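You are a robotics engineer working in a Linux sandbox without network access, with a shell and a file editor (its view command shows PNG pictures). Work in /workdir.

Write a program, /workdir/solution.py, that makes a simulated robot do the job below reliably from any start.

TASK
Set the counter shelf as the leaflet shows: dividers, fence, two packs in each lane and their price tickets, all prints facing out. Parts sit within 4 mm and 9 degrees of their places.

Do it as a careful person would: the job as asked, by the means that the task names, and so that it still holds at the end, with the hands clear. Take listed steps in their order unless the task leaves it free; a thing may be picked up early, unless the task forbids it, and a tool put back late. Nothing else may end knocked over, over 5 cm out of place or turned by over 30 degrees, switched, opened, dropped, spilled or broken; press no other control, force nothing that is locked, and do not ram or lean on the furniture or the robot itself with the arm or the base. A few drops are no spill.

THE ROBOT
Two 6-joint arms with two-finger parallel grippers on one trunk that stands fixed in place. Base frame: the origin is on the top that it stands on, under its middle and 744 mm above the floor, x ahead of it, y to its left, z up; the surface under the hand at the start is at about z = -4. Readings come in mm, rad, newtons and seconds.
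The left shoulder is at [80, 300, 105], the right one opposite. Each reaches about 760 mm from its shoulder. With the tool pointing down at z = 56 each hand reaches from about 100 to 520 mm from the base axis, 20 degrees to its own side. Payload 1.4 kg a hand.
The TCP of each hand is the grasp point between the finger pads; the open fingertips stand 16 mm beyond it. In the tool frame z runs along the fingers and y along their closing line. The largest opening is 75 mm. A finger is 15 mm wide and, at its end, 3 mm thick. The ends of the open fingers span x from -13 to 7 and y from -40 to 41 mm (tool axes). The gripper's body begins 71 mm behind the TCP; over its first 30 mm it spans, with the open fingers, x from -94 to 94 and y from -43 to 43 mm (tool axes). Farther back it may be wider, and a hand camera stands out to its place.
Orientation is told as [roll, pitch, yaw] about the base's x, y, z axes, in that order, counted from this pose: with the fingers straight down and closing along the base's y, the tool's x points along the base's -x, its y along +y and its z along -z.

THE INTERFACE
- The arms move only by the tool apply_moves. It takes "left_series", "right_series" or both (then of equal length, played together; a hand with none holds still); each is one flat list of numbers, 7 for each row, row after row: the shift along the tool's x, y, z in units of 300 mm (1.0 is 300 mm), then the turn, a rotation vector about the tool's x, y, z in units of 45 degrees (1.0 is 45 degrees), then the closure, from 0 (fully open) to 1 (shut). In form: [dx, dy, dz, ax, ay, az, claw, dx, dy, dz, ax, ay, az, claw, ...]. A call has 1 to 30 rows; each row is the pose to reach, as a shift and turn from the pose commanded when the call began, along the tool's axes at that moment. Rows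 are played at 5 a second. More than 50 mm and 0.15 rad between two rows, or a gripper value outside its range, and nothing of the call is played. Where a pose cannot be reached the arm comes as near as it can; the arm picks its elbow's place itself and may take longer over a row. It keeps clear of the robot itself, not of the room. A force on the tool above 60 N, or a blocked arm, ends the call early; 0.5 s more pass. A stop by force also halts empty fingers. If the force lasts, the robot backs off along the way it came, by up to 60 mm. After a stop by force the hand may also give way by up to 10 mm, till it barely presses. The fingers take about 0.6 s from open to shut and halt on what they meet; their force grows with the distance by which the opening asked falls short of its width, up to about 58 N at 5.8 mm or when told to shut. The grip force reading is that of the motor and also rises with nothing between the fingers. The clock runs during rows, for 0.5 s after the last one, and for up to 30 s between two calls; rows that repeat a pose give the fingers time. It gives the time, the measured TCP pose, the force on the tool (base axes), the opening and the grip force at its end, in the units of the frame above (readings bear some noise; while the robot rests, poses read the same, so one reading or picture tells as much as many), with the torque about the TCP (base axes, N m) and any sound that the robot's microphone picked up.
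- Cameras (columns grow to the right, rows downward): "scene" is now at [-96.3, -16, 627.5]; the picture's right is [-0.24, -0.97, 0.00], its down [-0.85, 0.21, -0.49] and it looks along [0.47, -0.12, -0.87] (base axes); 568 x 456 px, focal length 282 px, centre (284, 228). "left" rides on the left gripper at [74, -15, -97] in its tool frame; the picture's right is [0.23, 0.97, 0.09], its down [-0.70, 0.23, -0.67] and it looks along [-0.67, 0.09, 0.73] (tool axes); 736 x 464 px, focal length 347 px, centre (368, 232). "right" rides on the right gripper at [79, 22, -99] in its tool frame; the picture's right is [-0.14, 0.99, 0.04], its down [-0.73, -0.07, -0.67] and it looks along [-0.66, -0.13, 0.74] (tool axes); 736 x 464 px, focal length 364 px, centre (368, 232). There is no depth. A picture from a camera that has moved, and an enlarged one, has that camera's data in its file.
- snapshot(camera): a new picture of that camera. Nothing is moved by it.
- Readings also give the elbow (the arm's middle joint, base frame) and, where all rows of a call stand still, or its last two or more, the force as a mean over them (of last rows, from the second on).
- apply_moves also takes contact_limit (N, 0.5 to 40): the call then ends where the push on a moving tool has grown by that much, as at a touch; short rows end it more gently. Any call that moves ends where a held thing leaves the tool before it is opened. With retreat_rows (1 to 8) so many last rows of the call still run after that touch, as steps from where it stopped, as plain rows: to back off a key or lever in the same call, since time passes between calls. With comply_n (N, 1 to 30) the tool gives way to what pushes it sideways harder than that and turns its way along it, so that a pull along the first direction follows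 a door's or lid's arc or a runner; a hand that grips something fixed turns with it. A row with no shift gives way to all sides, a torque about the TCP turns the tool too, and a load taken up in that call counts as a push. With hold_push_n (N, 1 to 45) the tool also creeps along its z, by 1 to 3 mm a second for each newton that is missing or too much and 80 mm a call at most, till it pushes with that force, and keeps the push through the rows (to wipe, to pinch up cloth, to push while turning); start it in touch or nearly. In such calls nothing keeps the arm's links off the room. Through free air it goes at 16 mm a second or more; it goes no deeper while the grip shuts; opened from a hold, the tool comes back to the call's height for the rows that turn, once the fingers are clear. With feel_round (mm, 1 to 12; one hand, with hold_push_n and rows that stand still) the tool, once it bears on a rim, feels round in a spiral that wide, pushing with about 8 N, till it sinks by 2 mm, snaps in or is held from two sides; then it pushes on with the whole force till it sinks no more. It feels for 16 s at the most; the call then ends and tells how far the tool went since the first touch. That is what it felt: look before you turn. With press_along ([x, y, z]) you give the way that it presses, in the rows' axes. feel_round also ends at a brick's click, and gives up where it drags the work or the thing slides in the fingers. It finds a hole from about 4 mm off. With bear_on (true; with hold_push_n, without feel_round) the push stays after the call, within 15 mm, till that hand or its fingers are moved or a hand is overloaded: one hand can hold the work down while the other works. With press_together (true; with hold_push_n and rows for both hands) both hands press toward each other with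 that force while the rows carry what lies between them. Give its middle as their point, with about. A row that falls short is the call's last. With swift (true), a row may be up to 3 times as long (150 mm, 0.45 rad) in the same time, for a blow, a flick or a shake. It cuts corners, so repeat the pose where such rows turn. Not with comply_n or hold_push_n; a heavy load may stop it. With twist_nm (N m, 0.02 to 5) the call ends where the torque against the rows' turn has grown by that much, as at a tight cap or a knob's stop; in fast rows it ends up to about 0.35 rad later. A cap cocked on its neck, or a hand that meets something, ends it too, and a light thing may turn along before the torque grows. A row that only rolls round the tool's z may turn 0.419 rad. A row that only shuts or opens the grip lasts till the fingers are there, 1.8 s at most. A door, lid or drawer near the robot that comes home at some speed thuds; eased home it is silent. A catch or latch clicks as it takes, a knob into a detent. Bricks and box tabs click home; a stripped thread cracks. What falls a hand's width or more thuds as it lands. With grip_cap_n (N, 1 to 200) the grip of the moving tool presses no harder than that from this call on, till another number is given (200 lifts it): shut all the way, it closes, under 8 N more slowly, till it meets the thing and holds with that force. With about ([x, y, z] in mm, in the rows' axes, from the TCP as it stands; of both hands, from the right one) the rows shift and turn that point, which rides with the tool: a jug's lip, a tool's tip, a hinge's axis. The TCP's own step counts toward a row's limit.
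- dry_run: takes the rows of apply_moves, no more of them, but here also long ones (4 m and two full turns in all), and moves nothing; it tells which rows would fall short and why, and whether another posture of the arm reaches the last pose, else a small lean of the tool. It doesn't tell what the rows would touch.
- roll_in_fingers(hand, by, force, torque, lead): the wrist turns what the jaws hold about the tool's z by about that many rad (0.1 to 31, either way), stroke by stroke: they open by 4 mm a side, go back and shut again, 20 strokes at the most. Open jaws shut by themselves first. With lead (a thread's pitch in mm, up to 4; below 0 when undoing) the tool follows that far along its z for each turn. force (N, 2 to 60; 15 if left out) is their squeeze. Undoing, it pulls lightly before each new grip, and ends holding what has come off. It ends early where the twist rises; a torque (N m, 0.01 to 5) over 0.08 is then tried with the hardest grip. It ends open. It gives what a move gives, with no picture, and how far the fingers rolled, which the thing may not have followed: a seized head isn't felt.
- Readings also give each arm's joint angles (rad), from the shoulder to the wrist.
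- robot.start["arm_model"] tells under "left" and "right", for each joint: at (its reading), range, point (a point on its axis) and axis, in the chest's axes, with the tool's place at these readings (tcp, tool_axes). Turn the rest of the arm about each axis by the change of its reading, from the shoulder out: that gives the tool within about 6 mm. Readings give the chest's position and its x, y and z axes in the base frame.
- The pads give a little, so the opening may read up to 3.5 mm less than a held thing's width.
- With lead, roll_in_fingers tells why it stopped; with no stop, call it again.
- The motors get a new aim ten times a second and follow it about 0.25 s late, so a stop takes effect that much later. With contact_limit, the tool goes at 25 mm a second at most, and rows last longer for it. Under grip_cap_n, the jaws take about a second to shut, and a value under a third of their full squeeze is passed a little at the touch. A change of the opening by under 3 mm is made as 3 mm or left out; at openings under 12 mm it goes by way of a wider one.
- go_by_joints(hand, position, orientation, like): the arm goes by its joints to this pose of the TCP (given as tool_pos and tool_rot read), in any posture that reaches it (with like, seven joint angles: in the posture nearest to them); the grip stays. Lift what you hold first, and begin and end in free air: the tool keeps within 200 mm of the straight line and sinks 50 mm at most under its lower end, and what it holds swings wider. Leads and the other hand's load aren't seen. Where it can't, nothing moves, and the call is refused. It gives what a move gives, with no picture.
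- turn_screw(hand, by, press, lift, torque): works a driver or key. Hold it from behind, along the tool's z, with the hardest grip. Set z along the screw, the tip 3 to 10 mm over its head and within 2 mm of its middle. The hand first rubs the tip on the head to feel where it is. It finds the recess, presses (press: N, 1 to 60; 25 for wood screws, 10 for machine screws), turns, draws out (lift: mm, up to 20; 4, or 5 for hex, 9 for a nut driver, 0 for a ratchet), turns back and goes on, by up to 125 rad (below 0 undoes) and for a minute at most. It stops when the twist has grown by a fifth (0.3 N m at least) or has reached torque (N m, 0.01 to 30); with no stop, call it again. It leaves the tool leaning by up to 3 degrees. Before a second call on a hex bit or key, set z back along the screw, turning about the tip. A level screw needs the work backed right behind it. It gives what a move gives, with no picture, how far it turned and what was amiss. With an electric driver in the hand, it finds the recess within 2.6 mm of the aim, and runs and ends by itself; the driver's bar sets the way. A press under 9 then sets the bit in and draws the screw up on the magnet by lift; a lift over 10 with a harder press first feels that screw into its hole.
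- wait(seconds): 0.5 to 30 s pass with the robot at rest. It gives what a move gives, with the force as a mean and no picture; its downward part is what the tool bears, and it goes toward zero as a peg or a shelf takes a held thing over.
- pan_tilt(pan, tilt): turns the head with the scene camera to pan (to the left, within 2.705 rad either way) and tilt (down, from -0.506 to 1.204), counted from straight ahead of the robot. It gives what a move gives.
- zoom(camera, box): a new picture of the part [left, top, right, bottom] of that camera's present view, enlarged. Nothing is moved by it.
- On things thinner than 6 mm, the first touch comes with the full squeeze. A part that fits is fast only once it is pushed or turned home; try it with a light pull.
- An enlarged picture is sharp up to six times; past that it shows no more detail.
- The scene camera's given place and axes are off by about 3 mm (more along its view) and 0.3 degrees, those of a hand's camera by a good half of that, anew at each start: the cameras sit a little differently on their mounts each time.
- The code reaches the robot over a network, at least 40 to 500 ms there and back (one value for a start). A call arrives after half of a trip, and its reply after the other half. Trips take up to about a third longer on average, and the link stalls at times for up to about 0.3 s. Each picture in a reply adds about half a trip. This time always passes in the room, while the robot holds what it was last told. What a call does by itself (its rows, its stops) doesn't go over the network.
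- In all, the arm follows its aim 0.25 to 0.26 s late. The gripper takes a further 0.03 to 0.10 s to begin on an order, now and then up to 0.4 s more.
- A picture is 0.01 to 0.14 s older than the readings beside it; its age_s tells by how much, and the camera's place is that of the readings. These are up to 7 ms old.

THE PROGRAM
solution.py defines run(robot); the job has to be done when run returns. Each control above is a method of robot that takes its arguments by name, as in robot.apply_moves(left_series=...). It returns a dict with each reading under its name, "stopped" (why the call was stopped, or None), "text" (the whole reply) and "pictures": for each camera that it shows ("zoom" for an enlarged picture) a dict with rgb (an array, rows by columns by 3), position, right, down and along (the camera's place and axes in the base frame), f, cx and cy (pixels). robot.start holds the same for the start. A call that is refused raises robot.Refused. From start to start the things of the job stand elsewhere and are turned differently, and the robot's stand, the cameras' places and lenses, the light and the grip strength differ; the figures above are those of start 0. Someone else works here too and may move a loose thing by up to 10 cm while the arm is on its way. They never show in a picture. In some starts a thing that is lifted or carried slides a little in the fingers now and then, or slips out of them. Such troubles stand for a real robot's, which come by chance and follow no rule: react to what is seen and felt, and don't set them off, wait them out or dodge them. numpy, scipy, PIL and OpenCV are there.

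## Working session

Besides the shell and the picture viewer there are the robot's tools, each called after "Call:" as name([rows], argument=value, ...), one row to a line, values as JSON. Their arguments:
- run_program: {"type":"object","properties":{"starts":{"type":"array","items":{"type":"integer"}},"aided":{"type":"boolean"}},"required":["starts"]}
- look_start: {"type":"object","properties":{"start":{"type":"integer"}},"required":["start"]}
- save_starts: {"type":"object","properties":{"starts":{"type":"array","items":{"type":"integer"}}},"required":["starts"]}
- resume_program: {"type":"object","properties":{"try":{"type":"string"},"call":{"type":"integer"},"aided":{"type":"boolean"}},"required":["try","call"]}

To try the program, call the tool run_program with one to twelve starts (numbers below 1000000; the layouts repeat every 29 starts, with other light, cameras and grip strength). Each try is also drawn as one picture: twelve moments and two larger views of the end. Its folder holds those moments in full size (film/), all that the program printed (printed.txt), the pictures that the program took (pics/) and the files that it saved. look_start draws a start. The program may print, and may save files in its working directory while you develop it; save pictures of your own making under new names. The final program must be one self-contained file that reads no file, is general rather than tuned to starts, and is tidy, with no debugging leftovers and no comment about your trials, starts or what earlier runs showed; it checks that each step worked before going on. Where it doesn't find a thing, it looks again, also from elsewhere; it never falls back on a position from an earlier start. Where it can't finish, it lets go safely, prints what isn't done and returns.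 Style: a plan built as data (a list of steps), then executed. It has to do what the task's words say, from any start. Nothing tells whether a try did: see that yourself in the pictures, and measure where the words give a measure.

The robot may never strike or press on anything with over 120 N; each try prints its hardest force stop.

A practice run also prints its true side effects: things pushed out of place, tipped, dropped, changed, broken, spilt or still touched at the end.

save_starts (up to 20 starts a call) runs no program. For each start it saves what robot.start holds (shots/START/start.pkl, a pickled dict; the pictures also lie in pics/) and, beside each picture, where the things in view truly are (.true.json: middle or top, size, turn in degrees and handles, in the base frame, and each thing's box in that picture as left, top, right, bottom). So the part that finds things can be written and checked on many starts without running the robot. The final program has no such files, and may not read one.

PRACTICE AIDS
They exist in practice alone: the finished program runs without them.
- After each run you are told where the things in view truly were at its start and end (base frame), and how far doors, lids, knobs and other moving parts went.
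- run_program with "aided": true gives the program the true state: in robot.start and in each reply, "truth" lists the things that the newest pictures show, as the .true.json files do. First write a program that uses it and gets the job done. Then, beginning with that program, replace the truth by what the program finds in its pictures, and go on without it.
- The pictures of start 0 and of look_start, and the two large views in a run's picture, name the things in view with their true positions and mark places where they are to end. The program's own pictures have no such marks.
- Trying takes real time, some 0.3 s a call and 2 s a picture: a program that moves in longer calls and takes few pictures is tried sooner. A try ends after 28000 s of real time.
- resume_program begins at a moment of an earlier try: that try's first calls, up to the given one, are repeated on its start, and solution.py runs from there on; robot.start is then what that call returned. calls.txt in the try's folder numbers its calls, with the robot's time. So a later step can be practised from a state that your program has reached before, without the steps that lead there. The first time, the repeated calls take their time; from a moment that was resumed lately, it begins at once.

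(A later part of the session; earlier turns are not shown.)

View /workdir/v/a.png

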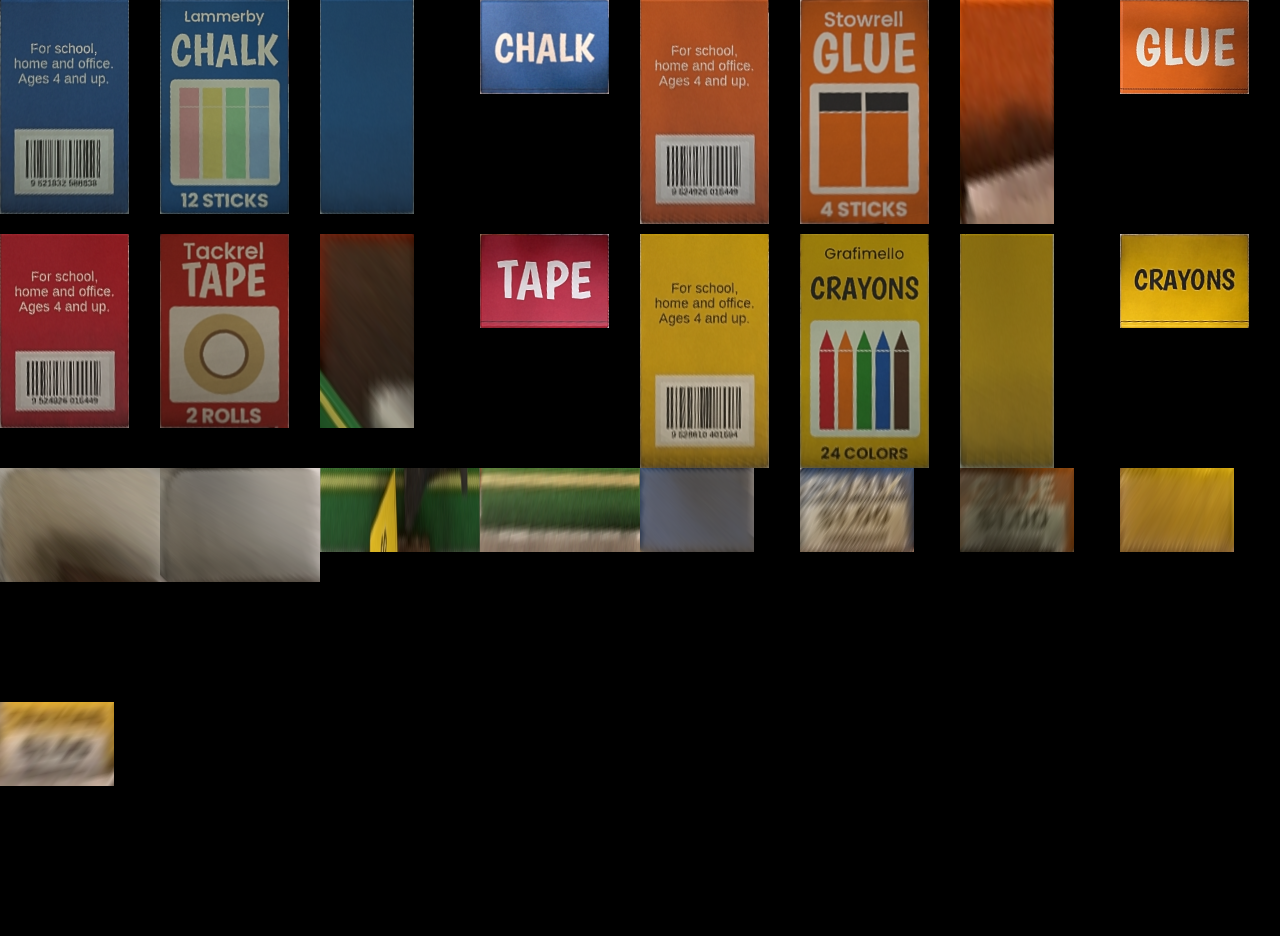

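```bash
cd /workdir; wc -l src/*.py; cat src/00_head.py src/10_kin.py src/20_shapes.py src/22_things.py src/24_body.py
```

```text
    12 src/00_head.py
   149 src/10_kin.py
   117 src/20_shapes.py
   114 src/22_things.py
    53 src/24_body.py
   263 src/30_vision.py
   183 src/40_survey.py
   156 src/45_world.py
   135 src/50_arm.py
   263 src/60_plan.py
   153 src/70_rig.py
   216 src/74_scout.py
   214 src/75_work.py
   127 src/80_job.py
  2155 total
"""Set up the counter shelf as its leaflet shows: dividers, fence, packs and price tickets."""

import itertools
import math
from contextlib import suppress
from dataclasses import dataclass
from functools import cache, cached_property

import cv2
import numpy as np
from scipy import ndimage
from scipy.spatial.transform import Rotation


# ---------------------------------------------------------------------------
# Poses and arm kinematics
# ---------------------------------------------------------------------------
# A pose is a 4 x 4 matrix in mm. A posture is (azimuth, shoulder, elbow, wrist
# pitch, wrist yaw, roll), counted the same way for both arms.

HANDS = ("left", "right")
ARM_BASE = {"left": np.array([60.0, 300.0, 105.0]), "right": np.array([60.0, -300.0, 105.0])}
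SHOULDER_OUT, UPPER_ARM, FOREARM, FOREARM_BEND, WRIST_LINK = 20.0, 264.03, 252.24, 0.2402, 74.0
WRIST_TO_TCP = np.array([44.0, 0.0, 166.3])
Q_LOW = np.array([-2.583, -1.536, 0.38, -1.536, -1.536, -2.059])
Q_HIGH = np.array([2.583, 2.059, 3.054, 1.536, 1.536, 2.059])
# About how far the hand moves for one radian of each joint.
LEVERS = np.array([400.0, 400.0, 320.0, 240.0, 180.0, 120.0])
TOOL_DOWN = np.diag([-1.0, 1.0, -1.0])
UP = np.array([0.0, 0.0, 1.0])


def rot_x(a):
    c, s = math.cos(a), math.sin(a)
    return np.array([[1, 0, 0], [0, c, -s], [0, s, c]])


def rot_y(a):
    c, s = math.cos(a), math.sin(a)
    return np.array([[c, 0, s], [0, 1, 0], [-s, 0, c]])


def rot_z(a):
    c, s = math.cos(a), math.sin(a)
    return np.array([[c, -s, 0], [s, c, 0], [0, 0, 1]])


def rot_of(vector):
    return cv2.Rodrigues(np.asarray(vector, float))[0]


def vector_of(rotation):
    return Rotation.from_matrix(rotation).as_rotvec()


def pose(position=(0, 0, 0), rotation=np.eye(3)):
    out = np.eye(4)
    out[:3, :3], out[:3, 3] = rotation, position
    return out


def inverse(p):
    return pose(-p[:3, :3].T @ p[:3, 3], p[:3, :3].T)


def apply(p, points):
    return np.asarray(points, float) @ p[:3, :3].T + p[:3, 3]


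def shifted(p, shift):
    return pose(p[:3, 3] + shift, p[:3, :3])


def between(a, b, share):
    turn = vector_of(a[:3, :3].T @ b[:3, :3])
    return pose(a[:3, 3] + share * (b[:3, 3] - a[:3, 3]), a[:3, :3] @ rot_of(share * turn))


def gap(a, b):
    """Distance and angle between two poses."""
    return (float(np.linalg.norm(a[:3, 3] - b[:3, 3])),
            float(np.linalg.norm(vector_of(a[:3, :3].T @ b[:3, :3]))))


def wrap(angle):
    return (angle + math.pi) % (2 * math.pi) - math.pi


def unit(vector):
    return vector / np.maximum(np.linalg.norm(vector, axis=-1, keepdims=True), 1e-9)


def yaw_of(p):
    return math.atan2(p[1, 0], p[0, 0])


def chain(hand, q):
    """A point on each joint's axis, the axes, and the tool's pose."""
    plane = rot_z(q[0])
    out, side = plane[:, 0], plane[:, 1]

    def link(length, angle):
        return length * (out * math.sin(angle) + UP * math.cos(angle))

    pitch = q[1] + q[2] + q[3]
    shoulder = ARM_BASE[hand] + SHOULDER_OUT * out
    elbow = shoulder + link(UPPER_ARM, q[1])
    wrist = elbow + link(FOREARM, q[1] + q[2] - FOREARM_BEND)
    hub = wrist + link(WRIST_LINK, pitch)
    mount = plane @ rot_y(pitch - math.pi) @ rot_x(q[4])
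    axes = mount @ rot_z(q[5]) @ TOOL_DOWN
    return (np.array([ARM_BASE[hand], shoulder, elbow, wrist, hub, hub]),
            np.array([UP, side, side, side, mount[:, 0], mount[:, 2]]),
            pose(hub + axes @ WRIST_TO_TCP, axes))


def forward(hand, q):
    return chain(hand, q)[2]


def jacobian(hand, q):
    """Shift of the TCP and turn of the tool (base axes) for each joint."""
    points, axes, tool = chain(hand, q)
    return np.vstack([np.cross(axes, tool[:3, 3] - points).T, axes.T])


def posture(hand, tool, margin=0.0):
    """The posture that gives this tool pose, or None where a joint can't take it."""
    axes = tool[:3, :3]
    hub = tool[:3, 3] - axes @ WRIST_TO_TCP - ARM_BASE[hand]
    azimuth = math.atan2(hub[1], hub[0])
    local = rot_z(-azimuth) @ axes @ TOOL_DOWN
    wrist_yaw = -math.asin(max(-1.0, min(1.0, local[1, 2])))
    pitch = math.pi + math.atan2(local[0, 2], local[2, 2])
    roll = math.atan2(local[1, 0], local[1, 1])
    out = math.hypot(hub[0], hub[1]) - SHOULDER_OUT - WRIST_LINK * math.sin(pitch)
    up = hub[2] - WRIST_LINK * math.cos(pitch)
    cosine = (out * out + up * up - UPPER_ARM ** 2 - FOREARM ** 2) / (2 * UPPER_ARM * FOREARM)
    if abs(cosine) > 0.985:
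        return None
    bend = math.acos(cosine)
    shoulder = math.atan2(out, up) - math.atan2(FOREARM * math.sin(bend), UPPER_ARM + FOREARM * cosine)
    elbow = bend + FOREARM_BEND
    q = np.array([azimuth, shoulder, elbow, wrap(pitch - shoulder - elbow), wrist_yaw, roll])
    return q if np.all(q >= Q_LOW + margin) and np.all(q <= Q_HIGH - margin) else None


def way_length(postures):
    return float(np.linalg.norm(np.diff(postures, axis=0) * LEVERS, axis=1).sum())


def steps_between(hand, start, goal):
    """Postures on the way from start to goal, each within one row of the last."""
    count = math.ceil(np.abs(goal - start).max() / 0.13)
    while True:
        path = np.linspace(start, goal, count + 1)
        tools = [forward(hand, q) for q in path]
        over = max((max(np.divide(gap(a, b), (36, 0.13))) for a, b in zip(tools, tools[1:])), default=0)
        if over <= 1:
            return path[1:]
        count = math.ceil(count * over)


# ---------------------------------------------------------------------------
# Boxes and shapes
# ---------------------------------------------------------------------------

SIGNS = np.array([(a, b, c) for a in (-1, 1) for b in (-1, 1) for c in (-1, 1)], float)
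# By how many pixels a picture may misplace one point of an edge, and an edge as a whole; by how many mm a shape may.
POINT_NOISE, EDGE_NOISE, SHAPE_NOISE = 0.55, 0.4, 0.3


class Boxes:
    """Oriented boxes: their centres, their axes (as columns) and their half sizes."""

    def __init__(self, centres=(), axes=(), halves=()):
        self.centres, self.halves = np.reshape(centres, (-1, 3)), np.reshape(halves, (-1, 3))
        self.axes = np.reshape(axes, (-1, 3, 3))

    def __len__(self):
        return len(self.centres)

    def __getitem__(self, which):
        return Boxes(self.centres[which], self.axes[which], self.halves[which])

    def __add__(self, other):
        return joined([self, other])

    def placed(self, at, scale=1.0):
        """The boxes at a pose, or at each pose of a stack in turn."""
        at = np.reshape(at, (-1, 1, 4, 4))
        centres = (at[..., :3, :3] @ (self.centres * scale)[..., None])[..., 0] + at[..., :3, 3]
        return Boxes(centres, at[..., :3, :3] @ self.axes, np.tile(self.halves * scale, (len(at), 1)))

    def grown(self, by):
        return Boxes(self.centres, self.axes, self.halves + by)

    def corners(self):
        return self.centres[:, None] + np.einsum("nij,nkj->nki", self.axes, SIGNS * self.halves[:, None])

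    def hide(self, eye, points):
        """Whether the line of sight from the eye to each point passes through each box."""
        start = np.einsum("ni,nij->jn", eye - self.centres, self.axes)
        enter, leave = 0.0, 1.0
        for k in range(3):
            rate = 1 / ((points - eye) @ self.axes[:, :, k].T + 1e-9)
            middle, half = -start[k] * rate, self.halves[:, k] * np.abs(rate)
            enter, leave = np.maximum(enter, middle - half), np.minimum(leave, middle + half)
        return enter < leave

    def clearance(self, other, enough):
        """How far each box is from the nearest of the others, up to `enough`; below 0 it overlaps."""
        spans = [np.einsum("nij,nj->ni", np.abs(each.axes), each.halves) for each in (self, other)]
        near = True
        for k in range(3):
            near &= (np.abs(self.centres[:, k, None] - other.centres[:, k])
                     < spans[0][:, k, None] + spans[1][:, k] + enough)
        mine, theirs = np.nonzero(near)
        a, b = self.axes[mine].transpose(0, 2, 1), other.axes[theirs].transpose(0, 2, 1)
        ways = np.concatenate([a, b, unit(np.cross(a[:, :, None], b[:, None]).reshape(-1, 9, 3) + 1e-6)], axis=1)
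        apart_by = (np.abs(ways @ (self.centres[mine] - other.centres[theirs])[..., None])
                    - np.abs(ways @ self.axes[mine]) @ self.halves[mine][..., None]
                    - np.abs(ways @ other.axes[theirs]) @ other.halves[theirs][..., None])
        out = np.full(len(self), float(enough))
        np.minimum.at(out, mine, apart_by.max(axis=(1, 2), initial=-1e9))
        return out


def joined(sets):
    sets = [Boxes(), *sets]
    return Boxes(*(np.concatenate([getattr(each, name) for each in sets]) for name in ("centres", "axes", "halves")))


def boxes(*spans):
    """Boxes from their ranges in x, y and z."""
    spans = np.array(spans, float)
    return Boxes(spans.mean(axis=2), [np.eye(3)] * len(spans), np.ptp(spans, axis=2) / 2)


class Shape:
    """A body of boxes, and points along the edges that show in a picture.

    Each row has the point, the edge's direction, the direction in which the picture is brighter (zero if
    unknown), the normal of a face that must be in sight (or zero), the number of a box that does not hide it,
    whether that face is round and shows an edge only where it turns away, and the point's weight in a fit.
    """

    def __init__(self, body=Boxes(), rows=np.zeros((0, 15)), spacing=2.5, faint=False):
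        self.body, self.rows, self.spacing, self.faint = body, rows, spacing, faint

    def edge(self, a, b, bright=(0, 0, 0), facing=(0, 0, 0), within=-1, contour=False):
        a, b = np.array(a, float), np.array(b, float)
        count = min(max(2, round(np.linalg.norm(b - a) / self.spacing)), 48)
        shares = (np.arange(count)[:, None] + 0.5) / count
        rest = [*unit(b - a), *bright, *facing, within, contour, 1 / (POINT_NOISE ** 2 + count * EDGE_NOISE ** 2)]
        self.rows = np.vstack([self.rows, np.hstack([a + shares * (b - a), np.tile(rest, (count, 1))])])

    def lines(self, scale):
        """The points and directions of the sharp edges."""
        return self.rows[self.rows[:, 13] == 0, :6] * np.repeat([scale, 1], 3)

    def placed_rows(self, at, scale):
        rows = self.rows.copy()
        rows[:, :3] = apply(at, rows[:, :3] * scale)
        rows[:, 3:12] = (rows[:, 3:12].reshape(-1, 3) @ at[:3, :3].T).reshape(-1, 9)
        return rows

    def in_sight(self, view, at, scale=1.0, blockers=Boxes(), border=3):
        """The rows that this view shows, in the world's frame."""
        rows = self.placed_rows(at, scale)
        sight = unit(view.eye - rows[:, :3])
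        along = np.einsum("ij,ij->i", sight, rows[:, 3:6])
        facing = np.einsum("ij,ij->i", unit(sight - along[:, None] * rows[:, 3:6]), rows[:, 9:12])
        turned = np.where(rows[:, 13], np.abs(facing) < 0.16, facing >= 0.15 * rows[:, 9:12].any(axis=1))
        rows = rows[turned & (np.abs(along) < 0.97) & view.shows(rows[:, :3], border)]
        own = self.body.placed(at, scale).grown(-0.05).hide(view.eye, rows[:, :3])
        rows = rows[~(own & (rows[:, 12:13] != np.arange(len(self.body)))).any(axis=1)]
        return rows[view.sees(rows[:, :3], blockers, border)]


# ---------------------------------------------------------------------------
# The things of the job
# ---------------------------------------------------------------------------
# Sizes are in mm at scale 1. Seen from its front, a thing's x runs to the right, y away
# and z up. A part's origin is its middle; the shelf's and the leaflet's lie on the table.

COLOURS = ("red", "orange", "yellow", "blue")
PACK_HEIGHT = {"red": 78, "orange": 90, "yellow": 94, "blue": 86}
PLATE_SIZE = {"divider": (84, 4, 46), "fence": (270, 4, 34), "ticket": (46, 4, 34), "sign": (124.5, 3, 112)}
LANE_PITCH, SHELF_FLOOR, SEAT_LEVEL, SHELF_TOP, RACK_FLOOR, RACK_TOP = 68.0, 15.0, 16.0, 128.0, 6.0, 19.0
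DIVIDER_Y, FENCE_Y, TICKET_Y, BACK_ROW_Y, FRONT_ROW_Y = 21.4, -28.6, -59.1, 43.5, 0.5
FENCE_STRIPE = ((10.1, 1), (14.4, -1))
LEAFLET_LEAN, LEAFLET_FOOT = math.radians(30), 4.5
HALF_TURN = pose(rotation=rot_z(math.pi))


def shelf_shape():
    shape = Shape(boxes([(-142.8, 142.8), (-69, 69), (3, SHELF_FLOOR)],
                        [(-139.5, 139.5), (65, 68.7), (SHELF_FLOOR, SHELF_TOP)]), spacing=3.5)

    def slot(x, y, half, top):
        shape.body += boxes([(x - half - 4.2, x + half + 4.2), (y - 6.6, y + 6.6), (SHELF_FLOOR, top)])
        own = len(shape.body) - 1
        for out, z, bright, lean, within in ((4.2, top, -1, 0, -1), (1.75, top, 1, 0, own), (0, top - 3.2, 1, 1, own)):
            a, b = half + out, 2.4 + out
            for side in (-1, 1):
                shape.edge((x - a, y + side * b, z), (x + a, y + side * b, z), (0, side * bright, lean),
                           (0, -0.8 * side * lean, 0.6 * lean), within)
                shape.edge((x + side * a, y - b, z), (x + side * a, y + b, z), (side * bright, 0, lean),
                           (-0.8 * side * lean, 0, 0.6 * lean), within)

    slot(0, FENCE_Y, 135.8, 28.1)
    for lane in range(4):
        slot((lane - 1.5) * LANE_PITCH, TICKET_Y, 23.6, 25.1)
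    shape.edge((-142.8, -69, SHELF_FLOOR), (142.8, -69, SHELF_FLOOR), (0, 1, 0), (0, -1, 0))
    for y in (65, 68.7):
        for z in (104.4, SHELF_TOP):
            shape.edge((-139.5, y, z), (139.5, y, z))
    for side in (-1, 1):
        shape.edge((-142.8, side * 69, 3), (142.8, side * 69, 3))
        for z in (3, SHELF_FLOOR):
            shape.edge((side * 142.8, -69, z), (side * 142.8, 69, z))
        for y in (65, 68.7):
            shape.edge((side * 139.5, y, 75), (side * 139.5, y, SHELF_TOP))
        shape.body += boxes([(side * 134, side * 138), (-21.9, 65), (SHELF_FLOOR, 50)])
        shape.body += boxes([(-2, 2), (0, 84), (-25, 0)]).placed(pose((side * 136, -21.9, 50), rot_x(0.28)))
        for x, bright in ((134, side), (138, -side)):
            shape.edge((side * x, -21.9, 50), (side * x, 65, 75), (bright, 0, 0))
            shape.edge((side * x, -21.9, 28), (side * x, -21.9, 50))
    for x in (-LANE_PITCH, 0, LANE_PITCH):
        shape.body += boxes([(x - 4.5, x + 4.5), (56, 65), (SHELF_FLOOR, 43)],
                            [(x - 4.5, x + 4.5), (-21, -11), (SHELF_FLOOR, 28)])
    return shape


def leaflet_shape():
    shape = Shape(boxes([(-210, 210), (0.5, 3), (0, 300)]), spacing=6.0)
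    for x in (-210, 210):
        shape.edge((x, 0, 0), (x, 0, 300))
    for x in (-201, -100.5, 0, 100.5, 201):
        shape.edge((x, 0, 7), (x, 0, 269.5))
    for half, z in ((210, 0), (201, 138.5), (201, 269.5), (210, 300)):
        shape.edge((-half, 0, z), (half, 0, z))
    return shape


def box_shape(size, rounding=0.0):
    """A box; one with rounded corners is white, and its top is brighter than what lies beside it."""
    half = np.array(size) / 2 - 0.15
    shape = Shape(Boxes((0, 0, 0), np.eye(3), half), faint=rounding > 0)
    for corner in SIGNS * half:
        for k in np.flatnonzero((corner < 0) & (half > rounding)):
            way = np.eye(3)[k]
            bright = (0, -np.sign(corner[1]) * (rounding > 0 and k == 0 and corner[2] > 0), 0)
            shape.edge(corner + way * rounding, corner + way * (2 * half[k] - rounding), bright)
    for corner, angle in itertools.product(SIGNS[SIGNS[:, 1] < 0], np.radians((9, 27, 45, 63, 81)) if rounding else ()):
        normal = corner * (math.cos(angle), 0, math.sin(angle))
        point = corner * (half - (rounding, 0, rounding)) + rounding * normal
        shape.edge(point, point * (1, -1, 1), facing=normal, within=0, contour=True)
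    return shape


class Thing:
    """A thing and what is known of it."""

    def __init__(self, kind, colour=None, at=None, scale=1.0):
        self.kind, self.colour, self.at, self.scale = kind, colour, at, scale
        self.hue, self.failed_grips = None, []
        self.front = 0.0  # how sure it is which side is its front
        self.seat = None  # its pose in the shelf's frame, once it is in there
        self.likenesses = (np.eye(4), HALF_TURN) if kind in ("divider", "fence") else (np.eye(4),)
        if kind in ("shelf", "leaflet"):
            self.shape = shelf_shape() if kind == "shelf" else leaflet_shape()
        else:
            self.shape = box_shape(PLATE_SIZE.get(kind) or (52, 38, PACK_HEIGHT[colour]), 8.5 * (kind == "divider"))
        if kind == "fence":
            for side, (z, bright) in itertools.product((-1, 1), FENCE_STRIPE):
                self.shape.edge((-134, 1.85 * side, z), (134, 1.85 * side, z), (0, 0, bright), (0, side, 0))

    def __str__(self):
        return f"{self.colour} {self.kind}" if self.colour in COLOURS else self.kind

    @property
    def half(self):
        return self.shape.body.halves[0] * self.scale

    def body(self, at=None):
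        return self.shape.body.placed(self.at if at is None else at, self.scale)


def bodies(things, but=()):
    return joined(thing.body() for thing in things if thing.at is not None and thing not in but)


# ---------------------------------------------------------------------------
# The robot's own body
# ---------------------------------------------------------------------------

FULL_OPENING = 75.0
# Slices of a finger from its tip on: range in z, back edge in x, thickness.
FINGER = (((9, 16), -10, 3), ((2, 9), -16, 4), ((-6, 2), -23, 5), ((-14, -6), -30, 6.5), ((-22, -14), -37, 10),
          ((-30, -22), -43, 14), ((-39, -30), -50, 18), ((-50, -39), -72, 23), ((-64, -50), -94, 24))
POLE = (boxes([(-46, 70), (-58, 58), (-20, 15)])
        + boxes([(-17, 17), (-17, 17), (0, 560)]).placed(pose((12, 0, 0), rot_y(-0.233))))


def gripper_body(opening, camera=None):
    """The gripper in the tool's frame; with the camera's place, also the camera on its stalk."""
    half = opening / 2
    spans = [[(back, 7), (side * half, side * (half + thick)), z] for z, back, thick in FINGER for side in (-1, 1)]
    spans += [[(-94, 8), (-43, 43), (-90, -70)], [(-94, 8), (-half - 24, half + 24), (-76, -64)],
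              [(-75, -13), (-31, 31), (-200, -88)]]
    if camera is not None:
        spans += [[(c - 17, c + 17) for c in camera + (8, 0, -8)],
                  [(-13, camera[0]), (min(0, camera[1]) - 7, max(0, camera[1]) + 7), (camera[2] - 18, camera[2])]]
    return boxes(*spans)


def stand_body(hand):
    return boxes([(-40, 40), (-102, 102), (-125, -88)]).placed(pose(ARM_BASE[hand]))


def pillar_body(hand):
    """The stand with the round room that the shoulder turns in."""
    turns = [pose(ARM_BASE[hand], rot_z(k * math.pi / 4)) for k in range(4)]
    return stand_body(hand) + boxes([(-48, 48), (-20, 20), (-88, 35)]).placed(turns)


# The boxes of the links, each in the frame of the joint that carries it.
LINKS = boxes([(-42, 42), (-42, 42), (-88, -35)], [(-30, 55), (-45, 45), (-45, 35)],
              [(-30, 30), (-30, 30), (30, 230)], [(-36, 36), (-42, 42), (228, 300)],
              [(-90, 0), (-42, 42), (-25, 90)], [(-88, -32), (-28, 28), (90, 215)], [(-93, -27), (-40, 40), (212, 278)],
              [(-122, -30), (-33, 33), (30, 107)])
LINK_JOINTS = [0, 0, 1, 1, 2, 2, 2, 3]


def arm_body(hand, postures):
    """The links of an arm, without the gripper, in each of these postures."""
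    frames = []
    for q in np.reshape(postures, (-1, 6)):
        joints, plane = chain(hand, q)[0], rot_z(q[0])
        frames.append([pose(joints[k], plane @ rot_y(q[1:k + 1].sum())) for k in range(4)])
    frames = np.array(frames)[:, LINK_JOINTS]
    return Boxes((frames[..., :3, :3] @ LINKS.centres[..., None])[..., 0] + frames[..., :3, 3],
                 frames[..., :3, :3], np.tile(LINKS.halves, (len(frames), 1)))
```

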